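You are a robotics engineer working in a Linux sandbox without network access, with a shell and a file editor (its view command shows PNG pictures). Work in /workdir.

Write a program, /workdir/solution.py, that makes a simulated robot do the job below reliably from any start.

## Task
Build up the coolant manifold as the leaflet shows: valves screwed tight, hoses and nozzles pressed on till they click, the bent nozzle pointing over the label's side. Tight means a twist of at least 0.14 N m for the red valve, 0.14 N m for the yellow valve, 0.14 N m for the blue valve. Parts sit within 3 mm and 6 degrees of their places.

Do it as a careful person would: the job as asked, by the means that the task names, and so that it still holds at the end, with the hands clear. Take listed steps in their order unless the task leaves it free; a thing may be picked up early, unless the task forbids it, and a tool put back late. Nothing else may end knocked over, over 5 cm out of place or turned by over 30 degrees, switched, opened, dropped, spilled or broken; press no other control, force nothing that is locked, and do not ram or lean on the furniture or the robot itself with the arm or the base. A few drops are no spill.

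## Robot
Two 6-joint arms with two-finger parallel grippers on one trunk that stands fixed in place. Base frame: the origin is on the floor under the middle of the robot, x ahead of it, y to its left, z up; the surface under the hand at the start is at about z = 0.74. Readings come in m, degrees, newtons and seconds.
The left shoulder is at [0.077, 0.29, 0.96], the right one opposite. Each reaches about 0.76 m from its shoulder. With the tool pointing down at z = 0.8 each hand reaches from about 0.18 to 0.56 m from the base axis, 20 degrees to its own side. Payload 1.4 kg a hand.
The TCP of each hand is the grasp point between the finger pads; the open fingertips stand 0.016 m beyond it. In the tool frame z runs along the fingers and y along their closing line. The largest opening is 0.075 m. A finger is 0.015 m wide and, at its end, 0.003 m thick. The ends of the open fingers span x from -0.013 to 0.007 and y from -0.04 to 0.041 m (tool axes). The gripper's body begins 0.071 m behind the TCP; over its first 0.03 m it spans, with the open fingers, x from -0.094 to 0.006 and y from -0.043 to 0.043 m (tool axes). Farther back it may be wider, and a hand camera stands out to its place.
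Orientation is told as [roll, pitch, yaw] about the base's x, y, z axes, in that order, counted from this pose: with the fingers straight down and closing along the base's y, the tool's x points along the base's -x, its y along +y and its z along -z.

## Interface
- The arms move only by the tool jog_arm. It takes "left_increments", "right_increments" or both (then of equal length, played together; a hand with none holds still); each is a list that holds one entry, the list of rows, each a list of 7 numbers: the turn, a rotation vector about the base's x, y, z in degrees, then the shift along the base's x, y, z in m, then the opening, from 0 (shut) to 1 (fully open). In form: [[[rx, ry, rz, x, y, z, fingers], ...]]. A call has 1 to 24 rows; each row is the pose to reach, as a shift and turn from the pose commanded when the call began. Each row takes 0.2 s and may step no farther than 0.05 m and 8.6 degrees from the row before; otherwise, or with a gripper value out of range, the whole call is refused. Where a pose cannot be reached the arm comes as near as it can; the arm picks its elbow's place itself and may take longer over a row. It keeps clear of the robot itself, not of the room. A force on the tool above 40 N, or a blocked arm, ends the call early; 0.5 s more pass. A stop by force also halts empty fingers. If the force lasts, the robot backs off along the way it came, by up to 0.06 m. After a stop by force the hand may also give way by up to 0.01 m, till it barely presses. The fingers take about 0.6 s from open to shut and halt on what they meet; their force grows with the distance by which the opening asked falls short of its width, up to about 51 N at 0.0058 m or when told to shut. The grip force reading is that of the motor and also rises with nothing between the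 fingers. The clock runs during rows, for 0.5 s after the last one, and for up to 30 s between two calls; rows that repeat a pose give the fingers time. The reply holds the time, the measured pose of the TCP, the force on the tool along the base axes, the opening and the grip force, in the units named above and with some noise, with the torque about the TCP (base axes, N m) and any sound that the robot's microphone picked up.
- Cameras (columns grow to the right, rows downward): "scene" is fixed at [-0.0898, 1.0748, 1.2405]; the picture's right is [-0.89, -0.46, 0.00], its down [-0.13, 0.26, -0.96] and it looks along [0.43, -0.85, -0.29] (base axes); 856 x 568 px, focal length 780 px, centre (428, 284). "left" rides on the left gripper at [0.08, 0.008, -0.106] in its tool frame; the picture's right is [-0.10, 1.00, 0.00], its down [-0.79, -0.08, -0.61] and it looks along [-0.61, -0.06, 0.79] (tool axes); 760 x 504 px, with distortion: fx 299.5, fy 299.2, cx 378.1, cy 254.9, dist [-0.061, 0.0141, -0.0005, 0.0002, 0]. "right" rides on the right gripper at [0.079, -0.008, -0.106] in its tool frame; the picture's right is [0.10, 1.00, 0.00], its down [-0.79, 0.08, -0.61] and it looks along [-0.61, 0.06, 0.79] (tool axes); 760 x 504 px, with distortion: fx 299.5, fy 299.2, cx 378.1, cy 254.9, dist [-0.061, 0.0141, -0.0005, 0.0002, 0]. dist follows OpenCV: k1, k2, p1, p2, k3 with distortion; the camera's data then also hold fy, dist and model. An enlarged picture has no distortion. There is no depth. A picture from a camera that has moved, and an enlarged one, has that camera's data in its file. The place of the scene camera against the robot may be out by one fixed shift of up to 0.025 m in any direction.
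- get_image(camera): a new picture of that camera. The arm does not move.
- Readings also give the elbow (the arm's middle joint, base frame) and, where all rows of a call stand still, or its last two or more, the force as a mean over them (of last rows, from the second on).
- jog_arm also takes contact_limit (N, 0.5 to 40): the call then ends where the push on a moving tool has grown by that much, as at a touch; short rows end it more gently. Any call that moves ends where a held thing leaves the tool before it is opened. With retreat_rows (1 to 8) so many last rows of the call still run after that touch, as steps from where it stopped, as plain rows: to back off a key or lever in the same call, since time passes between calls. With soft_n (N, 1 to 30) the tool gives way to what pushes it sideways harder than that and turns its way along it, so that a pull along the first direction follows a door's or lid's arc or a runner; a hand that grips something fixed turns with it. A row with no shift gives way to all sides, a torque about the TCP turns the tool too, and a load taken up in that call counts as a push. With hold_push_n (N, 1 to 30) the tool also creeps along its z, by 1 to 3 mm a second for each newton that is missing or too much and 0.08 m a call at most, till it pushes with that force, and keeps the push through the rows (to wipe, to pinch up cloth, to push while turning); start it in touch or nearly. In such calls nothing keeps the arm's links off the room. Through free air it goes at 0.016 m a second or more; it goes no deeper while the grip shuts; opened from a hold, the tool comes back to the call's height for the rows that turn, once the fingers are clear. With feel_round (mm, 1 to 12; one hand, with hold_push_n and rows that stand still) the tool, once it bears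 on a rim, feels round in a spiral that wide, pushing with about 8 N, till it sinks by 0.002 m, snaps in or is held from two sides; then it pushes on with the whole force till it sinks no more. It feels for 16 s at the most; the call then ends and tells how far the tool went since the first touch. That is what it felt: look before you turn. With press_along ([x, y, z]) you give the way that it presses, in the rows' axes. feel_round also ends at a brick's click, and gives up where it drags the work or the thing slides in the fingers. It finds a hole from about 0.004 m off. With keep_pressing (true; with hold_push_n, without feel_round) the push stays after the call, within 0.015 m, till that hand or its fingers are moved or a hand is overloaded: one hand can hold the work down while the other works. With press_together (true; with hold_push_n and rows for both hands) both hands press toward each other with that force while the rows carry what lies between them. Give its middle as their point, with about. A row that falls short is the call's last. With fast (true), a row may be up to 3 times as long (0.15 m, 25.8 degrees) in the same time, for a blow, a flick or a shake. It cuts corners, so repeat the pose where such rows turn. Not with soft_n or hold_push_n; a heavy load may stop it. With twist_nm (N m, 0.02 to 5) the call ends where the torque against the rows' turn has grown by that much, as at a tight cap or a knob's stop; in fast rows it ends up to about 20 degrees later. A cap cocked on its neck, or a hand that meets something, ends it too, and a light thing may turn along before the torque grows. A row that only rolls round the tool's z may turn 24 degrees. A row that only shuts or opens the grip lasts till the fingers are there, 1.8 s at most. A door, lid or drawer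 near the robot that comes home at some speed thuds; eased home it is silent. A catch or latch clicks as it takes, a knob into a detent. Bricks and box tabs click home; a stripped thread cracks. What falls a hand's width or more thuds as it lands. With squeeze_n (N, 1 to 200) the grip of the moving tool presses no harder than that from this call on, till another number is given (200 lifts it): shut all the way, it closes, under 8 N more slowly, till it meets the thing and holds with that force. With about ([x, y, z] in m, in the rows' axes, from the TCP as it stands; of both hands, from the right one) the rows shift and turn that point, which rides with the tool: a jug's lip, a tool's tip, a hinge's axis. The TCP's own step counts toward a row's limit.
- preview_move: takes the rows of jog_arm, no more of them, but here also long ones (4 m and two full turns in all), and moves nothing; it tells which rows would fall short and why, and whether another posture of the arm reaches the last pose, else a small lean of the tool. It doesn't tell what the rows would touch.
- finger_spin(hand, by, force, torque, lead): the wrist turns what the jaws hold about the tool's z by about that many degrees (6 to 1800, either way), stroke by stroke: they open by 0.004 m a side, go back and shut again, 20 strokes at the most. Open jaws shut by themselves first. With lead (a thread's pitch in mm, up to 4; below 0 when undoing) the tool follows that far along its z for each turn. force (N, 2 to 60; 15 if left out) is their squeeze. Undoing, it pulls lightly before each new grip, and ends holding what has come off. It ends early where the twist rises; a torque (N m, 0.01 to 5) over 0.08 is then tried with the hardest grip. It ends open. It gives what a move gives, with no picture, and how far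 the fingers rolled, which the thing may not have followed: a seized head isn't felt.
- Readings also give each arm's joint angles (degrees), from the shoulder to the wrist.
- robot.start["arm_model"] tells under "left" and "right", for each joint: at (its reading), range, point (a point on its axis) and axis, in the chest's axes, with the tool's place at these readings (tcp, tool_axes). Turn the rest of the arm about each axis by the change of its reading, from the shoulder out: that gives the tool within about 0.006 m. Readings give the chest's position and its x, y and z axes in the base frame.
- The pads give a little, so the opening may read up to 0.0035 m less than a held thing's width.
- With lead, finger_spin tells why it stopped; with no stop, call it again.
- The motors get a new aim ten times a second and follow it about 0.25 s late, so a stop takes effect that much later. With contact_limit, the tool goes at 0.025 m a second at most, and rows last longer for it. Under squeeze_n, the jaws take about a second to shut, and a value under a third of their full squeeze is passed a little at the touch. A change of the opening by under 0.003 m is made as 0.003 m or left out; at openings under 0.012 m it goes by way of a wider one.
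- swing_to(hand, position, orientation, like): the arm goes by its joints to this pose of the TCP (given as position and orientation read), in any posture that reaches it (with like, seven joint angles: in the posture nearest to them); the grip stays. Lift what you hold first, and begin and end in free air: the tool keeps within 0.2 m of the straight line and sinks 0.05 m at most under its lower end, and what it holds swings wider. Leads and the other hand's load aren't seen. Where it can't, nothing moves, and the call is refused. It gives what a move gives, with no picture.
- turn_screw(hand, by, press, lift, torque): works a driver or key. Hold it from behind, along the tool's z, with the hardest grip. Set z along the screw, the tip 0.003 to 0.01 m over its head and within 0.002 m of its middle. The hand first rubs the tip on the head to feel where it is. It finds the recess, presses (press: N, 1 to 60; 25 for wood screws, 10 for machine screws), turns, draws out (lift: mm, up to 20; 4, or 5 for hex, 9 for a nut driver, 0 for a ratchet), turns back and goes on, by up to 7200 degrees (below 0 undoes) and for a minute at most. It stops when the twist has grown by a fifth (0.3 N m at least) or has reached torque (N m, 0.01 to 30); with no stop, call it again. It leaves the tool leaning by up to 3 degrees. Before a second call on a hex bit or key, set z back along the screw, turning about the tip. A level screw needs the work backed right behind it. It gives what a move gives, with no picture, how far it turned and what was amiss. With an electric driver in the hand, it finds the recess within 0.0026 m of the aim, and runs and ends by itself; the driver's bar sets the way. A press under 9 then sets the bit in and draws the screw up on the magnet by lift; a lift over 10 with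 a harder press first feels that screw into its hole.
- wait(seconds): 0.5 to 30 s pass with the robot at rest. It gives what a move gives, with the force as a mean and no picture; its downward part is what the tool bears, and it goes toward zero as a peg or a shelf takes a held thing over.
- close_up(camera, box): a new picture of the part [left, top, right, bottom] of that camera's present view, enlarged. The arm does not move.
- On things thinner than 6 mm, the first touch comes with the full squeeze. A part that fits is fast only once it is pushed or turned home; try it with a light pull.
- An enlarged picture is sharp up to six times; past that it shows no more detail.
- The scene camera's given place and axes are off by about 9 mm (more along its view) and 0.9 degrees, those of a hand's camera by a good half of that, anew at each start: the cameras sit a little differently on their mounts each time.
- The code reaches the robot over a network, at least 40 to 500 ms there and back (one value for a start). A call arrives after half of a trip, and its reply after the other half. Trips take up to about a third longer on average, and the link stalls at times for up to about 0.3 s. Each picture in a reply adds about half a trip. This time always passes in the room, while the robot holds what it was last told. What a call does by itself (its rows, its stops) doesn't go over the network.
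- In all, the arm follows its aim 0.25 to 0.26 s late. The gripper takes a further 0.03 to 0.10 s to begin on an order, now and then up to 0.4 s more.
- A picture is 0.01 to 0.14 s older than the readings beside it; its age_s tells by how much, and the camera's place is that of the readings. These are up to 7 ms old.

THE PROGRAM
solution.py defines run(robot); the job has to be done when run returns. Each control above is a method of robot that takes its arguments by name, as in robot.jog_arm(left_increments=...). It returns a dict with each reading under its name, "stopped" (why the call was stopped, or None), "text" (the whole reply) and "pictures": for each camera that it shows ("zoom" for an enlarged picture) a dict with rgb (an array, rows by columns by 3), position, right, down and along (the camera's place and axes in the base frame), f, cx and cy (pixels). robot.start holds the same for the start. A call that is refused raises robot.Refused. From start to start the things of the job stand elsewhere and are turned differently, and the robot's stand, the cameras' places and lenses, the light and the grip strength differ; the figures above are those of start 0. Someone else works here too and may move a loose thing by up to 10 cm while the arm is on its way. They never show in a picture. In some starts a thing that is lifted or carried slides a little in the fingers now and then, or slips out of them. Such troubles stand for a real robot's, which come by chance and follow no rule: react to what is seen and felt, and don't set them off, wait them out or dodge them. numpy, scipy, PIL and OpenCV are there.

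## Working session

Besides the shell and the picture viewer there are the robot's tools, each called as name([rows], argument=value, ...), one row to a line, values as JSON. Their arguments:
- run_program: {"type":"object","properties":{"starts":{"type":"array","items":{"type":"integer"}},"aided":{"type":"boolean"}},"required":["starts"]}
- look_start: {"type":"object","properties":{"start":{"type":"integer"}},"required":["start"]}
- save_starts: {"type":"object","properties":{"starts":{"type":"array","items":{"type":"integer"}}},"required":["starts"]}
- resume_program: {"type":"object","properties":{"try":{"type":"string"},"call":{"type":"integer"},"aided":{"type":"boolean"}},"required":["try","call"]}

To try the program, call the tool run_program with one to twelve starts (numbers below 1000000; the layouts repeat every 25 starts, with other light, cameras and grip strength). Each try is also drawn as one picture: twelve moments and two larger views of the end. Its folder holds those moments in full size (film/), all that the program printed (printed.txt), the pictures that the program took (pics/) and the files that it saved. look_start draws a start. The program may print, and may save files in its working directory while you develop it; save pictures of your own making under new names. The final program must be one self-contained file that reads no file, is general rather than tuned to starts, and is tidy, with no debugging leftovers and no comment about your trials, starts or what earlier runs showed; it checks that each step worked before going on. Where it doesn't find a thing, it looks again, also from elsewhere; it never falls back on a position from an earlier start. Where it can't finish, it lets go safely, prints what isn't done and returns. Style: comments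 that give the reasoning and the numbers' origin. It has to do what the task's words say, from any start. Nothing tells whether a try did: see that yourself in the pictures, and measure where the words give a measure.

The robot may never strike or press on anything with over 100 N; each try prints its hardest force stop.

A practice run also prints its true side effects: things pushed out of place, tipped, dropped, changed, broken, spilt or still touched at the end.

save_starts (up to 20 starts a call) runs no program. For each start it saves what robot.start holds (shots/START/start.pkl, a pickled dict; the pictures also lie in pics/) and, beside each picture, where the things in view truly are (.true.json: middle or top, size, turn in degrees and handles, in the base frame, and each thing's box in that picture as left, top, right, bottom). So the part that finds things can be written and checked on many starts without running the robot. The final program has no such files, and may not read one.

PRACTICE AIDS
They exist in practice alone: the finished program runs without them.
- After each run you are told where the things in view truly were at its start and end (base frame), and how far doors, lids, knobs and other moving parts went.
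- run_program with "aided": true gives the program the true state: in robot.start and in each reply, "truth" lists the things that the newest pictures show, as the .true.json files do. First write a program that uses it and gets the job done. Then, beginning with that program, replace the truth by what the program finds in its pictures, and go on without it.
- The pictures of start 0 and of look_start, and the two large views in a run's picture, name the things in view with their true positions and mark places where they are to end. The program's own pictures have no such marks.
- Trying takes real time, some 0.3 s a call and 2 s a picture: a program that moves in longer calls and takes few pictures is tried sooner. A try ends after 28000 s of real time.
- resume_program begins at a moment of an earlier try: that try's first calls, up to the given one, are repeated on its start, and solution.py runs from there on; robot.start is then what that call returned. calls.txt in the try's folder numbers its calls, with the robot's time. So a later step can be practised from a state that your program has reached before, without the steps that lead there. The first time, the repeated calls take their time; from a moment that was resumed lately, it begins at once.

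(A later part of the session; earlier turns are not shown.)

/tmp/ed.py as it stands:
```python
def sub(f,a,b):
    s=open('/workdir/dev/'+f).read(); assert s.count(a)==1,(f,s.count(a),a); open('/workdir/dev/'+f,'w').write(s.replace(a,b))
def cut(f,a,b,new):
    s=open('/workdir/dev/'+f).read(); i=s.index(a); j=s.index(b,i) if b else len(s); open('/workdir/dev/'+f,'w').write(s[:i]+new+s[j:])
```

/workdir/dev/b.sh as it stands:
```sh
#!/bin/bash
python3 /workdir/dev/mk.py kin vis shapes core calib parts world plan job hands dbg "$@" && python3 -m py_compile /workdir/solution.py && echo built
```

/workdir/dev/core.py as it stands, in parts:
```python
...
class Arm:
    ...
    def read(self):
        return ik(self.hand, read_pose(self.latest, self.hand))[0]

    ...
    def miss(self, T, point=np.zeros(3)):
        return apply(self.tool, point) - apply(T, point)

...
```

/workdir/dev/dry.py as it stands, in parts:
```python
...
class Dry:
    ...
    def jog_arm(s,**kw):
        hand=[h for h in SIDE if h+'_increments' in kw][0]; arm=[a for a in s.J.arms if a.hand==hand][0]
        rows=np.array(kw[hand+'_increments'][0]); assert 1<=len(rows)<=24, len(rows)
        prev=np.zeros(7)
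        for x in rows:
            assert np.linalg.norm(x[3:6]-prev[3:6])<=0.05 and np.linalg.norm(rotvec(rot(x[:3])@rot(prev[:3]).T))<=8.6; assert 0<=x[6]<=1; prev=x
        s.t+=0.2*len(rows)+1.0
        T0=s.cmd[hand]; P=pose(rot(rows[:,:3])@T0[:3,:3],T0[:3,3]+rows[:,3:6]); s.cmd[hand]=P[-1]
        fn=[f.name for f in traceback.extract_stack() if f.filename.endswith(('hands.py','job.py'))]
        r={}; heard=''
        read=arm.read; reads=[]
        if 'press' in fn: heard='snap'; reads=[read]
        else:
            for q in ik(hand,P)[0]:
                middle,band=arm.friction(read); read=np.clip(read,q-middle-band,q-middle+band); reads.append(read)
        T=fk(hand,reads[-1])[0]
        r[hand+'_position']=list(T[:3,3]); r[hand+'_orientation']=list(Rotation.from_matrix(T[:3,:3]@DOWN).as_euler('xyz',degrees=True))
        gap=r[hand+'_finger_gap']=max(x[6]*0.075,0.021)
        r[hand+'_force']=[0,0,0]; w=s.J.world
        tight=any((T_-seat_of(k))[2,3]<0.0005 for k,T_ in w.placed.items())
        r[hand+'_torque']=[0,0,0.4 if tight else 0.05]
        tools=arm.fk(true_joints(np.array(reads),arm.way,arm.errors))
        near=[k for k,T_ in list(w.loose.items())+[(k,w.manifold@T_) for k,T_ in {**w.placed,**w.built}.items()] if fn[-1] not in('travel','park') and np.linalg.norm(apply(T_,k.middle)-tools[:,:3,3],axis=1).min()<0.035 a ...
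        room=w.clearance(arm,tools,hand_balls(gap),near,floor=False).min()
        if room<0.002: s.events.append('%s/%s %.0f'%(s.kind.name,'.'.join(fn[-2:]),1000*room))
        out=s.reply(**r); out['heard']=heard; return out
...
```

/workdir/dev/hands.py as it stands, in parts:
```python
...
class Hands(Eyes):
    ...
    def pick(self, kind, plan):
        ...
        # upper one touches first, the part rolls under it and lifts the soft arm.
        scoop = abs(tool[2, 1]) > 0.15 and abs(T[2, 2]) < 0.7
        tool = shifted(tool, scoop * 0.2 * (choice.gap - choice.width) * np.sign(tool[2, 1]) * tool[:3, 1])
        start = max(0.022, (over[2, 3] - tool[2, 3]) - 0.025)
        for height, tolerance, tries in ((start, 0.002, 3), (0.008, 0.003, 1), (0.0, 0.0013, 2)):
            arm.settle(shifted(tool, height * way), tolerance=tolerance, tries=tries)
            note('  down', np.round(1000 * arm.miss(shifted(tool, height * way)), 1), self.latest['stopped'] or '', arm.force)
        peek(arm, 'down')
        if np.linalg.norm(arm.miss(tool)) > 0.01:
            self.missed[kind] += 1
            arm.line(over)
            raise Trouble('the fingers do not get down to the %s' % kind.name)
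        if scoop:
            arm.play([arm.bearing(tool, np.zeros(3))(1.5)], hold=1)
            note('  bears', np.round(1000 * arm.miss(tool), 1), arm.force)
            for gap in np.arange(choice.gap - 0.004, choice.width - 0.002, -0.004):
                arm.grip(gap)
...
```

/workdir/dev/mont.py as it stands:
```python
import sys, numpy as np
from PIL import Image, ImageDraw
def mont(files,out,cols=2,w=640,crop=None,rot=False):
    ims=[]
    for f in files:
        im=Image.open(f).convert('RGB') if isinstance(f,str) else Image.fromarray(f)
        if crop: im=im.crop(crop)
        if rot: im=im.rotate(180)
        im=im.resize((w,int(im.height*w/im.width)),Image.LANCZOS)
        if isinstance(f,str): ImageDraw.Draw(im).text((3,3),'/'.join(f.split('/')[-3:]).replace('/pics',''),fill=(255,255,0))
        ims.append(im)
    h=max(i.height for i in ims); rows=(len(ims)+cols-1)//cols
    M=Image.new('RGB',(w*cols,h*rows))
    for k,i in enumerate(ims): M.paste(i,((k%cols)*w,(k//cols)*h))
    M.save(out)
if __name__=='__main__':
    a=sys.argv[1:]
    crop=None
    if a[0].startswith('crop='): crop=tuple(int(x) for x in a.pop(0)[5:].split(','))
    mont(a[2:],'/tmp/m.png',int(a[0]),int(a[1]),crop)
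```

View /tmp/m.png

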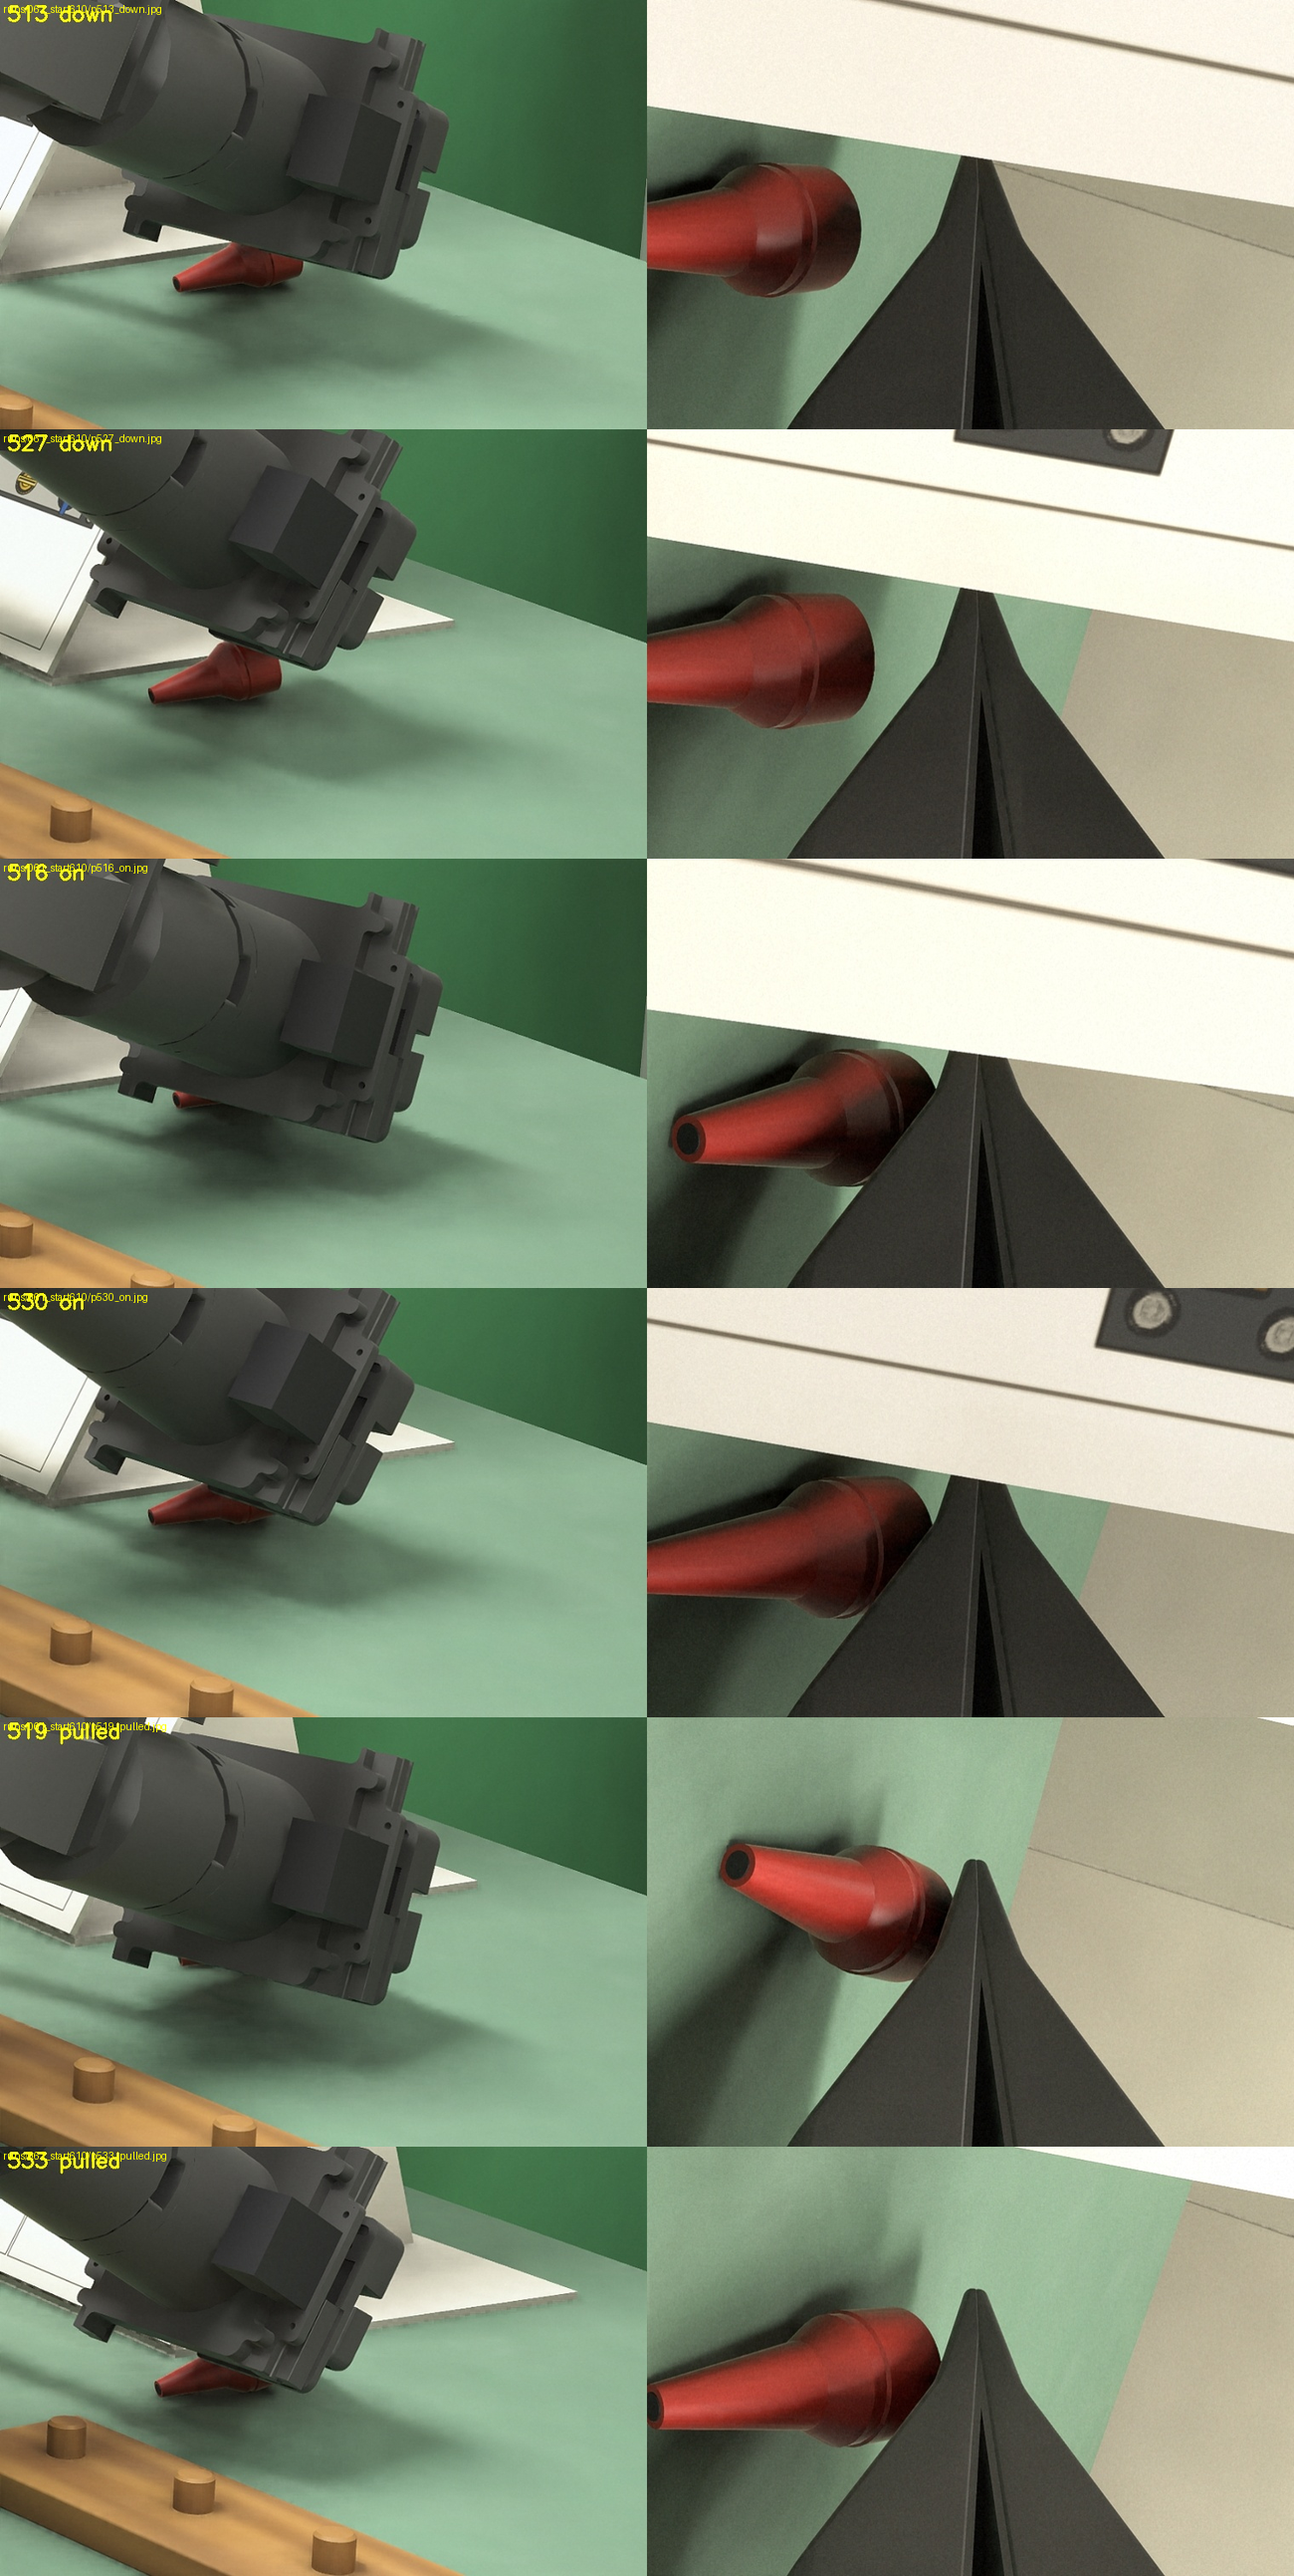

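resume_program(try="060_start613", call=411)

```text
start 613: the program ran to its end; ended at 1062 s after 139 calls; force stops 0; side effects: none; picture: runs/062_start613/film.png
truly, at the start (base frame, m): red valve middle [0.498, 0.047, 0.756], turned 116.0 degrees; long jointed hose middle [0.59, -0.408, 0.798], turned -83.0 degrees; jet nozzle middle [0.447, -0.204, 0.748], turned 117.0 degrees; yellow valve middle [0.44, -0.051, 0.753], turned 138.0 degrees; short jointed hose middle [0.521, -0.132, 0.751], turned 73.0 degrees; fan nozzle middle [0.7, -0.369, 0.749], turned -167.0 degrees; blue valve middle [0.629, 0.172, 0.753], turned 51.0 degrees; medium jointed hose middle [0.737, -0.327, 0.751], turned 59.0 degrees; bent nozzle middle [0.479, -0.312, 0.749], turned -176.0 degrees; valve block middle [0.47, 0.18, 0.748], turned -90.0 degrees; hose board middle [0.582, -0.348, 0.751], turned -83.0 degrees
truly, at the end (base frame, m): red valve middle [0.48, -0.005, 0.804], turned 151.0 degrees; long jointed hose middle [0.48, -0.005, 0.868], turned -32.0 degrees; jet nozzle middle [0.447, -0.204, 0.748], turned 117.0 degrees; yellow valve middle [0.48, -0.08, 0.804], turned -122.0 degrees; short jointed hose middle [0.48, -0.08, 0.852], turned -118.0 degrees; fan nozzle middle [0.692, -0.37, 0.749], turned -170.0 degrees; blue valve middle [0.48, -0.155, 0.804], turned -177.0 degrees; medium jointed hose middle [0.48, -0.155, 0.86], turned -31.0 degrees; bent nozzle middle [0.479, -0.312, 0.749], turned -176.0 degrees; cone head middle [0.44, 0.57, 0.784], turned -90.0 degrees; scrap tray middle [0.46, 0.41, 0.754], turned -90.0 degrees; rusty bearing middle [0.54, 0.58, 0.746], turned -90.0 degrees; hose board middle [0.582, -0.349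, 0.751], turned -83.0 degrees; valve block middle [0.47, 0.18, 0.748], turned -90.0 degrees
```

resume_program(try="060_start604", call=416)

```text
start 604: the program ran to its end; ended at 978 s after 95 calls; force stops 0; side effects: none; picture: runs/063_start604/film.png
truly, at the start (base frame, m): red valve middle [0.62, -0.205, 0.753], turned -20.0 degrees; long jointed hose middle [0.638, -0.405, 0.798], turned -91.0 degrees; jet nozzle middle [0.538, -0.293, 0.748], turned -85.0 degrees; yellow valve middle [0.577, 0.006, 0.753], turned -149.0 degrees; short jointed hose middle [0.449, -0.011, 0.751], turned -62.0 degrees; fan nozzle middle [0.511, -0.489, 0.749], turned -26.0 degrees; blue valve middle [0.36, 0.171, 0.753], turned 141.0 degrees; medium jointed hose middle [0.683, -0.375, 0.76], turned 44.0 degrees; bent nozzle middle [0.462, -0.133, 0.749], turned 104.0 degrees; valve block middle [0.52, 0.18, 0.748], turned -90.0 degrees
truly, at the end (base frame, m): red valve middle [0.53, -0.005, 0.804], turned -164.0 degrees; long jointed hose middle [0.53, -0.005, 0.868], turned -100.0 degrees; jet nozzle middle [0.538, -0.293, 0.748], turned -85.0 degrees; yellow valve middle [0.53, -0.08, 0.804], turned 140.0 degrees; short jointed hose middle [0.53, -0.08, 0.852], turned -147.0 degrees; fan nozzle middle [0.511, -0.489, 0.749], turned -26.0 degrees; blue valve middle [0.53, -0.155, 0.804], turned -180.0 degrees; medium jointed hose middle [0.53, -0.155, 0.86], turned -167.0 degrees; bent nozzle middle [0.462, -0.133, 0.749], turned 104.0 degrees; cone head middle [0.49, 0.57, 0.784], turned -90.0 degrees; scrap tray middle [0.51, 0.41, 0.754], turned -90.0 degrees; rusty bearing middle [0.59, 0.58, 0.746], turned -90.0 degrees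; valve block middle [0.52, 0.18, 0.748], turned -90.0 degrees
medium hose: the medium hose is not where it was
```

```bash
cd /workdir; for r in 062_start613 063_start604; do grep -v "^\[[0-9]* [0-9]*s\]   \(at\|seat\|in\|nudged\|pressed\)\|held" runs/$r/out.txt | cut -c1-150 | head -48; echo; done
```

```text
[0 0s] resume 876.0 /workdir/runs/060_start613/ck_411.pkl
[412 876s] any None [ 804.25 -342.66  745.75]
[415 884s] sight medium hose True [0.77 0.92 1.  ] [ 2.4 -2.3 -0.5] tilt 90 z 745.2
[415 884s] drag medium hose right 30.8 [-11.92  -1.37   0.  ] q [ -2.  84.  40.   0.  -7. -95.]
[417 888s]   down [-1.3 -0.8 13.1] [-0.6  0.2  1.5]
[420 890s]   bears [-0.7 -0.7 -2.2] [ 0.8 -0.4  4.4]
[423 892s]   pulled [-10.7   2.1   0.7] [ 4.2  0.3 -0.2]
[427 894s] sight medium hose True [0.77 0.95 1.  ] [ 3.  -1.9  1.9] tilt 89 z 747.1
[427 894s] any 45.87272455060299 [ 801.34 -347.9   747.14]
[429 896s] sight medium hose True [0.75 0.9  1.  ] [-1.1 -1.3 -0.6] tilt 89 z 746.5
[429 896s] drag medium hose right 25.3 [-11.93  -1.3    0.  ] q [ -3.  81.  45.  -3.  -7. -95.]
[432 901s]   down [ 0.5  3.7 13.9] [-0.8  0.7  0.9]
[435 903s]   bears [-1.9  3.5 -2.8] [-2.   0.1  3.9]
[438 905s]   pulled [-10.9   1.1  -0.1] [ 4.9  0.1 -0.3]
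[442 907s] sight medium hose True [0.76 0.97 1.  ] [2.3 4.  0.9] tilt 89 z 747.5
[442 907s] any 36.62021754039341 [ 794.24 -346.06  747.46]
[444 910s] sight medium hose True [0.76 0.93 0.99] [ 0.7  0.3 -1.6] tilt 89 z 745.9
[444 910s] drag medium hose right 23.9 [-11.92  -1.35   0.  ] q [ -2.  80.  50.  -5.  -7. -95.]
[446 914s]   down [-2.3  0.  10.4] [-1.5  0.4  0.9]
[449 916s]   bears [-2.5  3.1 -2.8] [-0.6 -0.2  4. ]
[452 918s]   pulled [-10.4   3.    0.1] [ 4.6 -0.9  0.9]
[456 920s] sight medium hose True [0.78 0.95 1.  ] [1.5 1.3 1.3] tilt 89 z 747.2
[456 920s] any 35.13848575574116 [ 788.11 -345.36  747.19]
[458 922s] sight medium hose True [0.76 0.94 1.  ] [-0.4 -0.3 -0.7] tilt 88 z 746.5
[458 922s] drag medium hose right 18.5 [-26.86  -7.91   0.  ] q [  -4.   82.   42.    6.  -16. -103.]
[460 926s]   down [-1.6  0.9 10.9] [-0.2 -1.1  0.7]
[463 928s]   bears [0.2 0.5 1.7] [1.6 0.7 4.7]
[466 930s]   pulled [-22.8  -3.7   2.8] [4.4 1.  1. ]
[470 932s] sight medium hose True [0.77 0.96 1.  ] [7.8 4.  0.4] tilt 90 z 746.9
[470 932s] next medium hose None 28.9
[472 936s] sight medium hose True [0.76 0.9  0.97] [-1.   0.9 -0.4] tilt 89 z 746.6
[472 936s] drag medium hose right 18.9 [-27.83  -3.07   0.  ] q [ -2.  77.  51.  -0.  -7. -95.]
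[473 938s] travel missed [ 0.02  0.03  0.7   0.23 -0.06 -0.34] [ 4.1  0.2 -0.9]
[476 942s]   down [ 1.  -1.4 14.5] [-4.2  0.3  2. ]
[477 943s]   bears [0.8 3.  1.6] [-1.5  0.2  4.6]
[478 946s]   pulled [-24.2   3.9   3.3] [3.4 0.3 0.1]
[480 947s] sight medium hose True [0.78 0.91 1.  ] [4.6 5.5 1.7] tilt 89 z 748.2
[480 947s] next medium hose None 21.6
[482 950s] sight medium hose True [0.76 0.93 0.96] [ 0.3  0.  -1.3] tilt 88 z 746.9
[482 950s] drag medium hose right 17.1 [-26.85  -7.95   0.  ] q [  -4.   77.   51.    1.  -16. -103.]
[485 956s]   down [ 2.3 -0.2 13.8] [-2.5  0.   1. ]
[486 957s]   bears [1.1 0.8 1.9] [ 1.  -0.2  3.5]
[487 959s]   pulled [-23.9   1.3   1.7] [ 5.2  0.4 -0.3]
[489 961s] sight medium hose True [0.77 0.93 0.96] [1.6 2.9 1. ] tilt 89 z 748.0
[489 961s] next medium hose None 16.6
[491 966s] sight medium hose True [0.89 0.95 0.81] [-2.2  3.  -1.9] tilt 89 z 746.1
[491 966s] pick medium hose right cost 15.9 gap 0.036 slant -24 lean 50 skew 0 q [ -2.  76.  45.  14.  -3. -38.]
[492 968s]   down [-0.3 -0.2 -0.9]  [-1.   0.7  0.9]

[0 0s] resume 837.3 /workdir/runs/060_start604/ck_416.pkl
[417 837s] any 6.954256251744578 [ 676.88 -371.93  751.23]
[417 837s] next medium hose None 7.0
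[419 842s] doubt [0.33 0.18 1.  ]
[419 842s] sight medium hose False [0.46 0.3  1.  ] [ 8.6 15.8 -0.2] tilt 82 z 751.1
[419 842s] TROUBLE the medium hose is not where it was
[420 846s] travel missed [ 0.42 -0.82 -0.06  0.38 -0.17  0.75] [2.2 0.4 0.8]
[425 851s] found medium hose [ 683.13 -366.31  752.61] [6.24 5.62 1.38] [  0.55   0.67 187.99]
[425 851s] next medium hose None 2.6
[426 855s] travel missed [ 0.03  0.57  0.37 -0.19  0.01 -0.15] [1.5 0.5 0.4]
[429 858s] doubt [0.54 0.42 1.  ]
[429 858s] sight medium hose True [0.74 0.92 1.  ] [-5.1  0.5  0.4] tilt 75 z 753.1
[430 860s] travel missed [ 0.18 -0.31 -0.69 -0.37  0.33  0.34] [-3.5  1.2  0.4]
[433 863s] sight medium hose True [0.72 0.9  1.  ] [-1.  -0.2  0.8] tilt 75 z 753.9
[433 863s] pick medium hose right cost 14.7 gap 0.053 slant 12 lean 45 skew 30 q [-9. 74. 42. 33. -6. 12.]
[436 867s]   down [ 3.5 -0.3  8.2]  [-3.7  1.4  0.8]
[437 869s]   down [ 2.1 -2.   8.9]  [0.1 0.2 0.1]
[439 872s]   down [ 5.7 -1.5  6.1]  [-0.5  0.   3.9]
[440 873s]   bears [ 5.9 -0.4  5.8] [-0.1  0.6  5.4]
[450 884s]   shut 0.0212 0.022 [ 3.5 -3.8  2.8] [-2.5  0.8  0.1]
[451 886s] lay medium hose [ 420.   -320.    751.01] heading 105 q [ 14.  40. 114.  26.  46.  88.]
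[452 894s] travel missed [-0.25  0.43  0.57  0.02 -0.22  0.28] [1.  0.2 0.3]
[457 900s]   laid [ 0.8 -1.   2.7] [-1.4 -0.6  1.1]
[460 903s] next medium hose 1.7 0.2
[463 912s] sight medium hose True [0.82 0.93 1.  ] [-0.3 -8.8  1.8] tilt 90 z 752.8
[463 912s] pick medium hose right cost 2.9 gap 0.036 slant 0 lean 55 skew 0 q [  14.   42.  122.   10.   34. -101.]
[464 914s]   down [-1.2  0.4 -0. ]  [0.3 0.9 0.5]
[465 915s]   down [ 0.1  0.5 -0.1]  [0.1 0.  0.4]
[466 916s]   down [-0.5 -0.  -0.3]  [0.1 0.  1. ]
[467 918s]   shut 0.0211 0.022 [-0.1 -0.  -0.2] [-0.8  1.7  4.3]
[469 920s] put medium hose [0.24] [30.]
[470 925s] travel missed [-0.24  0.36  0.6  -0.05 -0.01  0.23] [-0.3  0.3  0.3]
[494 951s] above medium hose right 15.0 20.0 -65.0 100.0
[497 957s] gauge [0.89 0.88 1.  ] [-0.5 -0.   2.1] [-0.1  0.1  1.6] tilt 0.5 turn 30.1
[500 961s] gauge [0.96 0.88 1.  ] [-0.4 -0.   1.7] [-0.1  0.1  1.4] tilt 0.2 turn 30.1
[504 966s]   shut 0.0212 turn 0.0 [-0.08  0.12  1.42]
[509 972s] gauge [0.88 0.88 1.  ] [-0.4 -0.1  0.2] [-0.   0.  -0.1] tilt 0.1 turn 30.0
```

```bash
cd /workdir/dev; python3 - <<'E'
exec(open('/tmp/ed.py').read())
sub('hands.py',"np.linalg.norm(arm.miss(tool)) > 0.01:","np.linalg.norm(arm.miss(tool)) > 0.015:")
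E
./b.sh y2
```

```text
built
```

run_program(starts=[619,635,609,629,638,602,605,620])

```text
start 619: the program ran to its end; ended at 1527 s after 773 calls; force stops 0; side effects: none; picture: runs/064_start619/film.png
truly, at the start (base frame, m): red valve middle [0.399, 0.092, 0.753], turned 107.0 degrees; long jointed hose middle [0.569, -0.377, 0.798], turned -99.0 degrees; jet nozzle middle [0.349, -0.137, 0.748], turned 15.0 degrees; yellow valve middle [0.599, -0.178, 0.753], turned -59.0 degrees; short jointed hose middle [0.465, -0.008, 0.751], turned 113.0 degrees; fan nozzle middle [0.806, -0.253, 0.749], turned -65.0 degrees; blue valve middle [0.543, 0.31, 0.755], turned 77.0 degrees; medium jointed hose middle [0.702, -0.279, 0.751], turned 26.0 degrees; bent nozzle middle [0.375, -0.414, 0.749], turned 109.0 degrees; valve block middle [0.532, 0.201, 0.748], turned -101.0 degrees; hose board middle [0.579, -0.317, 0.751], turned -99.0 degrees; leaflet middle [0.75, 0.114, 0.873], turned -80.0 degrees
truly, at the end (base frame, m): red valve middle [0.53, 0.045, 0.804], turned -153.0 degrees; long jointed hose middle [0.53, 0.045, 0.868], turned -69.0 degrees; jet nozzle middle [0.53, 0.045, 0.924], turned -142.0 degrees; yellow valve middle [0.53, -0.03, 0.804], turned 175.0 degrees; short jointed hose middle [0.53, -0.03, 0.852], turned -136.0 degrees; fan nozzle middle [0.53, -0.03, 0.891], turned 91.0 degrees; blue valve middle [0.53, -0.105, 0.804], turned 176.0 degrees; medium jointed hose middle [0.53, -0.105, 0.86], turned -171.0 degrees; bent nozzle middle [0.524, -0.105, 0.905], turned -91.0 degrees; scrap tray middle [0.51, 0.46, 0.754], turned -90.0 degrees; cone head middle [0.49, 0.62, 0.784], turned -90.0 degrees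; hose board middle [0.578, -0.317, 0.751], turned -99.0 degrees; rusty bearing middle [0.59, 0.63, 0.746], turned -90.0 degrees; valve block middle [0.532, 0.201, 0.748], turned -101.0 degrees
fan nozzle: the fan nozzle is not in the fingers

start 635: the program ran to its end; ended at 1465 s after 770 calls; force stops 0; side effects: none; picture: runs/064_start635/film.png
truly, at the start (base frame, m): red valve middle [0.542, 0.148, 0.753], turned -55.0 degrees; long jointed hose middle [0.573, -0.403, 0.798], turned -83.0 degrees; jet nozzle middle [0.753, -0.213, 0.748], turned -150.0 degrees; yellow valve middle [0.527, -0.073, 0.753], turned 153.0 degrees; short jointed hose middle [0.406, 0.047, 0.751], turned 137.0 degrees; fan nozzle middle [0.593, -0.161, 0.749], turned 79.0 degrees; blue valve middle [0.322, 0.047, 0.753], turned 116.0 degrees; medium jointed hose middle [0.443, -0.305, 0.751], turned 88.0 degrees; bent nozzle middle [0.571, -0.005, 0.749], turned -60.0 degrees; valve block middle [0.47, 0.23, 0.748], turned -90.0 degrees; hose board middle [0.565, -0.344, 0.751], turned -83.0 degrees; scrap tray middle [0.46, 0.46, 0.754], turned -90.0 degrees
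truly, at the end (base frame, m): red valve middle [0.48, 0.045, 0.804], turned 139.0 degrees; long jointed hose middle [0.48, 0.045, 0.868], turned -23.0 degrees; jet nozzle middle [0.48, 0.045, 0.924], turned 53.0 degrees; yellow valve middle [0.48, -0.03, 0.804], turned 164.0 degrees; short jointed hose middle [0.48, -0.03, 0.852], turned -139.0 degrees; fan nozzle middle [0.48, -0.03, 0.891], turned 90.0 degrees; blue valve middle [0.48, -0.105, 0.804], turned 19.0 degrees; medium jointed hose middle [0.48, -0.105, 0.86], turned -149.0 degrees; bent nozzle middle [0.475, -0.105, 0.905], turned -90.0 degrees; scrap tray middle [0.46, 0.46, 0.754], turned -90.0 degrees; cone head middle [0.44, 0.62, 0.784], turned -90.0 degrees; hose board middle [0.564, -0.343, 0.751], turned -83.0 degrees; valve block middle [0.47, 0.23, 0.748], turned -90.0 degrees
jet nozzle: the jet nozzle is not in the fingers
bent nozzle: the bent nozzle sits oddly in the fingers

start 609: the program ran to its end; ended at 1221 s after 666 calls; force stops 0; side effects: none; picture: runs/064_start609/film.png
truly, at the start (base frame, m): red valve middle [0.478, 0.078, 0.753], turned -71.0 degrees; long jointed hose middle [0.53, -0.396, 0.798], turned -114.0 degrees; jet nozzle middle [0.724, -0.26, 0.748], turned -74.0 degrees; yellow valve middle [0.586, 0.274, 0.753], turned 109.0 degrees; short jointed hose middle [0.427, -0.203, 0.751], turned 128.0 degrees; fan nozzle middle [0.608, -0.177, 0.749], turned 36.0 degrees; blue valve middle [0.448, -0.034, 0.753], turned -167.0 degrees; medium jointed hose middle [0.469, -0.131, 0.751], turned -174.0 degrees; bent nozzle middle [0.417, -0.116, 0.749], turned -104.0 degrees; scrap tray middle [0.51, 0.46, 0.754], turned -90.0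 degrees; cone head middle [0.49, 0.62, 0.784], turned -90.0 degrees; valve block middle [0.52, 0.23, 0.748], turned -90.0 degrees; hose board middle [0.555, -0.341, 0.751], turned -114.0 degrees; rusty bearing middle [0.59, 0.63, 0.746], turned -90.0 degrees
truly, at the end (base frame, m): red valve middle [0.53, 0.045, 0.804], turned 128.0 degrees; jet nozzle middle [0.53, 0.045, 0.924], turned -67.0 degrees; yellow valve middle [0.53, -0.03, 0.804], turned -151.0 degrees; short jointed hose middle [0.53, -0.03, 0.852], turned -163.0 degrees; fan nozzle middle [0.53, -0.03, 0.892], turned 91.0 degrees; blue valve middle [0.53, -0.105, 0.804], turned 51.0 degrees; medium jointed hose middle [0.53, -0.105, 0.86], turned -75.0 degrees; bent nozzle middle [0.524, -0.105, 0.905], turned -91.0 degrees; scrap tray middle [0.51, 0.46, 0.754], turned -90.0 degrees; cone head middle [0.49, 0.62, 0.784], turned -90.0 degrees; hose board middle [0.554, -0.342, 0.751], turned -115.0 degrees; valve block middle [0.52, 0.23, 0.748], turned -90.0 degrees; rusty bearing middle [0.59, 0.63, 0.746], turned -90.0 degrees
blue valve: the blue valve is not in the fingers
bent nozzle: the bent nozzle is not in the fingers

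start 629: the program ran to its end; ended at 1171 s after 640 calls; force stops 0; side effects: none; picture: runs/064_start629/film.png
truly, at the start (base frame, m): red valve middle [0.62, -0.205, 0.753], turned -20.0 degrees; long jointed hose middle [0.638, -0.405, 0.798], turned -91.0 degrees; jet nozzle middle [0.538, -0.293, 0.748], turned -85.0 degrees; yellow valve middle [0.577, 0.006, 0.753], turned -149.0 degrees; short jointed hose middle [0.449, -0.011, 0.751], turned -62.0 degrees; fan nozzle middle [0.511, -0.489, 0.749], turned -26.0 degrees; blue valve middle [0.36, 0.171, 0.753], turned 141.0 degrees; medium jointed hose middle [0.683, -0.375, 0.76], turned 44.0 degrees; bent nozzle middle [0.462, -0.133, 0.749], turned 104.0 degrees; valve block middle [0.52, 0.18, 0.748], turned -90.0 degrees; hose board middle [0.639, -0.345, 0.751], turned -91.0 degrees; scrap tray middle [0.51, 0.41, 0.754], turned -90.0 degrees
truly, at the end (base frame, m): red valve middle [0.53, -0.005, 0.804], turned -138.0 degrees; long jointed hose middle [0.53, -0.005, 0.868], turned -4.0 degrees; yellow valve middle [0.53, -0.08, 0.804], turned 127.0 degrees; short jointed hose middle [0.53, -0.08, 0.852], turned -143.0 degrees; fan nozzle middle [0.53, -0.08, 0.891], turned 92.0 degrees; blue valve middle [0.53, -0.155, 0.804], turned 172.0 degrees; medium jointed hose middle [0.53, -0.155, 0.86], turned -153.0 degrees; bent nozzle middle [0.524, -0.155, 0.905], turned -89.0 degrees; scrap tray middle [0.51, 0.41, 0.754], turned -90.0 degrees; valve block middle [0.52, 0.18, 0.748], turned -90.0 degrees

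start 638: the program ran to its end; ended at 1374 s after 744 calls; force stops 0; side effects: none; picture: runs/064_start638/film.png
truly, at the start (base frame, m): red valve middle [0.498, 0.047, 0.756], turned 116.0 degrees; long jointed hose middle [0.59, -0.408, 0.798], turned -83.0 degrees; jet nozzle middle [0.447, -0.204, 0.748], turned 117.0 degrees; yellow valve middle [0.44, -0.051, 0.753], turned 138.0 degrees; short jointed hose middle [0.521, -0.132, 0.751], turned 73.0 degrees; fan nozzle middle [0.7, -0.369, 0.749], turned -167.0 degrees; blue valve middle [0.629, 0.172, 0.753], turned 51.0 degrees; medium jointed hose middle [0.737, -0.327, 0.751], turned 59.0 degrees; bent nozzle middle [0.479, -0.312, 0.749], turned -176.0 degrees; valve block middle [0.47, 0.18, 0.748], turned -90.0 degrees
truly, at the end (base frame, m): red valve middle [0.48, -0.005, 0.804], turned 153.0 degrees; long jointed hose middle [0.48, -0.005, 0.868], turned -63.0 degrees; jet nozzle middle [0.48, -0.005, 0.924], turned 71.0 degrees; yellow valve middle [0.48, -0.08, 0.804], turned 40.0 degrees; short jointed hose middle [0.48, -0.08, 0.852], turned 163.0 degrees; fan nozzle middle [0.48, -0.08, 0.891], turned 90.0 degrees; blue valve middle [0.48, -0.155, 0.804], turned -173.0 degrees; medium jointed hose middle [0.48, -0.155, 0.86], turned 159.0 degrees; bent nozzle middle [0.475, -0.155, 0.905], turned -91.0 degrees; scrap tray middle [0.46, 0.41, 0.754], turned -90.0 degrees; hose board middle [0.582, -0.349, 0.751], turned -83.0 degrees; valve block middle [0.47, 0.18, 0.748], turned -90.0 degrees
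red valve: the red valve is not in the fingers
yellow valve: the yellow valve sits oddly in the fingers
yellow valve: the yellow valve is not in the fingers
short hose: the short hose is not in the fingers

start 602: the program ran to its end; ended at 1389 s after 637 calls; force stops 0; side effects: none; picture: runs/064_start602/film.png
truly, at the start (base frame, m): red valve middle [0.33, 0.248, 0.753], turned 64.0 degrees; long jointed hose middle [0.644, -0.34, 0.798], turned -63.0 degrees; jet nozzle middle [0.451, -0.064, 0.748], turned 175.0 degrees; yellow valve middle [0.446, 0.356, 0.753], turned -123.0 degrees; short jointed hose middle [0.454, -0.282, 0.751], turned 132.0 degrees; fan nozzle middle [0.476, -0.393, 0.749], turned -67.0 degrees; blue valve middle [0.467, 0.045, 0.753], turned -65.0 degrees; medium jointed hose middle [0.656, -0.103, 0.751], turned 66.0 degrees; bent nozzle middle [0.451, 0.141, 0.749], turned -104.0 degrees; valve block middle [0.52, 0.28, 0.748], turned -90.0 degrees; leaflet middle [0.721, 0.229, 0.873], turned -84.0 degrees; scrap tray middle [0.51, 0.51, 0.754], turned -90.0 degrees; hose board middle [0.617, -0.286, 0.751], turned -63.0 degrees
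truly, at the end (base frame, m): red valve middle [0.53, 0.095, 0.804], turned 126.0 degrees; long jointed hose middle [0.53, 0.095, 0.868], turned 27.0 degrees; jet nozzle middle [0.53, 0.095, 0.924], turned -152.0 degrees; yellow valve middle [0.53, 0.02, 0.804], turned -165.0 degrees; short jointed hose middle [0.53, 0.02, 0.852], turned -150.0 degrees; fan nozzle middle [0.53, 0.02, 0.891], turned 90.0 degrees; blue valve middle [0.53, -0.055, 0.804], turned 132.0 degrees; medium jointed hose middle [0.53, -0.055, 0.86], turned -7.0 degrees; bent nozzle middle [0.525, -0.055, 0.905], turned -91.0 degrees; scrap tray middle [0.51, 0.51, 0.754], turned -90.0 degrees; cone head middle [0.49, 0.67, 0.784], turned -90.0 degrees; valve block middle [0.52, 0.28, 0.748], turned -90.0 degrees

start 605: the program ran to its end; ended at 1193 s after 640 calls; force stops 0; side effects: none; picture: runs/064_start605/film.png
truly, at the start (base frame, m): red valve middle [0.386, 0.048, 0.753], turned 46.0 degrees; long jointed hose middle [0.6, -0.399, 0.798], turned -86.0 degrees; jet nozzle middle [0.555, -0.189, 0.748], turned -36.0 degrees; yellow valve middle [0.381, 0.184, 0.753], turned 40.0 degrees; short jointed hose middle [0.493, -0.278, 0.751], turned 45.0 degrees; fan nozzle middle [0.7, -0.328, 0.749], turned 162.0 degrees; blue valve middle [0.384, -0.068, 0.753], turned 169.0 degrees; medium jointed hose middle [0.558, -0.461, 0.751], turned 9.0 degrees; bent nozzle middle [0.595, -0.103, 0.749], turned 169.0 degrees; valve block middle [0.47, 0.18, 0.748], turned -90.0 degrees
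truly, at the end (base frame, m): red valve middle [0.48, -0.005, 0.804], turned 103.0 degrees; long jointed hose middle [0.48, -0.005, 0.868], turned -50.0 degrees; jet nozzle middle [0.48, -0.005, 0.924], turned -137.0 degrees; yellow valve middle [0.48, -0.08, 0.804], turned 156.0 degrees; short jointed hose middle [0.48, -0.08, 0.852], turned -152.0 degrees; fan nozzle middle [0.48, -0.08, 0.891], turned 90.0 degrees; blue valve middle [0.48, -0.155, 0.804], turned 92.0 degrees; medium jointed hose middle [0.48, -0.155, 0.86], turned -137.0 degrees; bent nozzle middle [0.475, -0.155, 0.905], turned -91.0 degrees; scrap tray middle [0.46, 0.41, 0.754], turned -90.0 degrees; hose board middle [0.595, -0.339, 0.751], turned -87.0 degrees; valve block middle [0.47, 0.18, 0.748], turned -90.0 degrees

start 620: the program ran to its end; ended at 1471 s after 706 calls; force stops 0; side effects: none; picture: runs/064_start620/film.png
truly, at the start (base frame, m): red valve middle [0.491, 0.228, 0.753], turned 127.0 degrees; long jointed hose middle [0.554, -0.273, 0.798], turned -98.0 degrees; jet nozzle middle [0.481, -0.23, 0.748], turned 132.0 degrees; yellow valve middle [0.411, 0.07, 0.753], turned 125.0 degrees; short jointed hose middle [0.591, 0.044, 0.751], turned -114.0 degrees; fan nozzle middle [0.372, -0.058, 0.749], turned 68.0 degrees; blue valve middle [0.553, 0.274, 0.753], turned -33.0 degrees; medium jointed hose middle [0.619, -0.303, 0.751], turned -61.0 degrees; bent nozzle middle [0.41, -0.22, 0.749], turned -61.0 degrees; valve block middle [0.47, 0.33, 0.748], turned -90.0 degrees
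truly, at the end (base frame, m): red valve middle [0.48, 0.145, 0.804], turned 21.0 degrees; long jointed hose middle [0.48, 0.145, 0.868], turned -98.0 degrees; jet nozzle middle [0.48, 0.145, 0.924], turned -143.0 degrees; yellow valve middle [0.48, 0.07, 0.804], turned 141.0 degrees; short jointed hose middle [0.48, 0.07, 0.852], turned 162.0 degrees; fan nozzle middle [0.48, 0.07, 0.891], turned 90.0 degrees; blue valve middle [0.48, -0.005, 0.804], turned 163.0 degrees; medium jointed hose middle [0.48, -0.005, 0.86], turned 51.0 degrees; bent nozzle middle [0.474, -0.005, 0.905], turned -90.0 degrees; scrap tray middle [0.46, 0.56, 0.754], turned -90.0 degrees; valve block middle [0.471, 0.331, 0.748], turned -90.0 degrees; cone head middle [0.44, 0.72, 0.784], turned -90.0 degrees; hose board middle [0.562, -0.214, 0.751], turned -99.0 degrees
red valve: the red valve is not in the fingers
short hose: the short hose is not where it was
short hose: the fingers missed the short hose
short hose: the short hose is not where it was
```

```bash
cd /workdir; for s in 619 635 609 629 638 602 605 620; do echo "== $s $(grep -c 'travel missed' runs/064_start$s/out.txt) missed; stops $(grep -c STOP runs/064_start$s/out.txt); drags $(grep -c ' drag ' runs/064_start$s/out.txt); tb $(grep -c Traceback runs/064_start$s/out.txt)"; grep " gauge " runs/064_start$s/out.txt | tail -3 | cut -c1-120; done; ls runs/064_start629/film | tail -3; rm -f /tmp/m.png; python3 dev/mont.py 2 700 $(ls runs/064_start629/film/* | tail -1) $(ls runs/064_start609/film/* | tail -1)
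```

```text
== 619 14 missed; stops 1; drags 2; tb 0
[762 1503s] gauge [0.96 0.77 1.  ] [-0.6  0.5 -0.4] [-0.  -0.  -1.2] tilt 0.6 turn 38.1
[768 1516s] gauge [0.78 0.8  1.  ] [-0.9 -0.8  1.2] [ 0.  -0.  -0.1] tilt 1.6 turn 0.5
[771 1521s] gauge [0.88 0.81 1.  ] [-0.5 -0.2  0.1] [ 0.  -0.  -0.4] tilt 0.2 turn 0.4
== 635 8 missed; stops 1; drags 1; tb 0
[759 1443s] gauge [0.96 0.8  1.  ] [-0.8  0.6  0.2] [-0.  -0.  -0.9] tilt 1.0 turn 39.9
[765 1455s] gauge [0.89 0.76 1.  ] [-1.1 -1.1  0.9] [ 0.  -0.1 -0.7] tilt 1.4 turn 0.2
[768 1460s] gauge [0.98 0.82 1.  ] [-1.  -0.6  0.7] [ 0.1 -0.2 -0.5] tilt 1.6 turn 0.4
== 609 11 missed; stops 4; drags 1; tb 0
[655 1199s] gauge [0.97 0.79 1.  ] [-0.3  0.3 -1.1] [ 0.1  0.2 -1.6] tilt 1.3 turn 30.5
[660 1206s] gauge [0.76 0.81 1.  ] [-0.2  0.2  1. ] [0.  0.  0.8] tilt 1.0 turn 0.5
[664 1216s] gauge [0.88 0.79 1.  ] [-0.2  0.   0.1] [-0.   0.1 -0.1] tilt 1.4 turn 0.0
== 629 7 missed; stops 0; drags 0; tb 0
[632 1158s] gauge [0.98 0.8  1.  ] [-1.1 -1.3  0.6] [ 0.2 -0.2 -0.9] tilt 1.0 turn 39.5
[635 1162s] gauge [0.9  0.81 1.  ] [-1.2 -0.6  1.3] [ 0.  -0.1 -0.1] tilt 0.5 turn 1.5
[638 1166s] gauge [0.94 0.81 1.  ] [-0.6 -0.3  1.1] [-0.  -0.   0.4] tilt 0.6 turn 1.9
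== 638 14 missed; stops 3; drags 0; tb 0
[736 1361s] gauge [0.88 0.8  1.  ] [-0.5 -0.5 -0.3] [ 0.  -0.  -0.9] tilt 0.7 turn 20.4
[739 1365s] gauge [0.75 0.79 1.  ] [-1.3 -0.7  1.5] [ 0.  -0.1 -0. ] tilt 1.5 turn 0.2
[742 1369s] gauge [0.81 0.81 1.  ] [-0.3 -0.1  0.5] [-0.   0.   0.1] tilt 0.3 turn -0.9
== 602 9 missed; stops 4; drags 0; tb 0
[626 1362s] gauge [0.96 0.78 1.  ] [-0.6  0.4  0. ] [ 0.   0.1 -0.6] tilt 0.6 turn 40.3
[631 1371s] gauge [0.76 0.79 1.  ] [-0.5  0.5  0.8] [0.  0.1 0.2] tilt 0.4 turn -0.1
[635 1382s] gauge [0.94 0.83 1.  ] [-0.6 -0.2  1.1] [-0.   0.   0.5] tilt 0.7 turn 0.0
== 605 9 missed; stops 0; drags 0; tb 0
[632 1180s] gauge [0.99 0.78 1.  ] [-0.3 -0.2  0.3] [-0.1  0.1 -0.1] tilt 0.9 turn 29.3
[635 1184s] gauge [0.87 0.78 1.  ] [-1.4 -0.6  1.9] [-0.  -0.1  0.3] tilt 0.9 turn -0.6
[638 1188s] gauge [0.81 0.81 1.  ] [-0.5 -0.2  0.3] [-0.  -0.  -0.3] tilt 1.0 turn -0.8
== 620 7 missed; stops 1; drags 0; tb 0
[698 1453s] gauge [0.92 0.76 1.  ] [-0.2  0.1 -0.4] [-0.   0.  -0.6] tilt 0.4 turn 49.5
[701 1459s] gauge [0.88 0.77 1.  ] [-1.4  0.5  1.1] [-0.1 -0.1 -0.5] tilt 1.5 turn 0.1
[704 1464s] gauge [0.89 0.85 1.  ] [ 0.2 -0.   0. ] [0.1 0.1 0.2] tilt 0.8 turn -0.1
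09_881s.png
10_1035s.png
11_1171s.png
```

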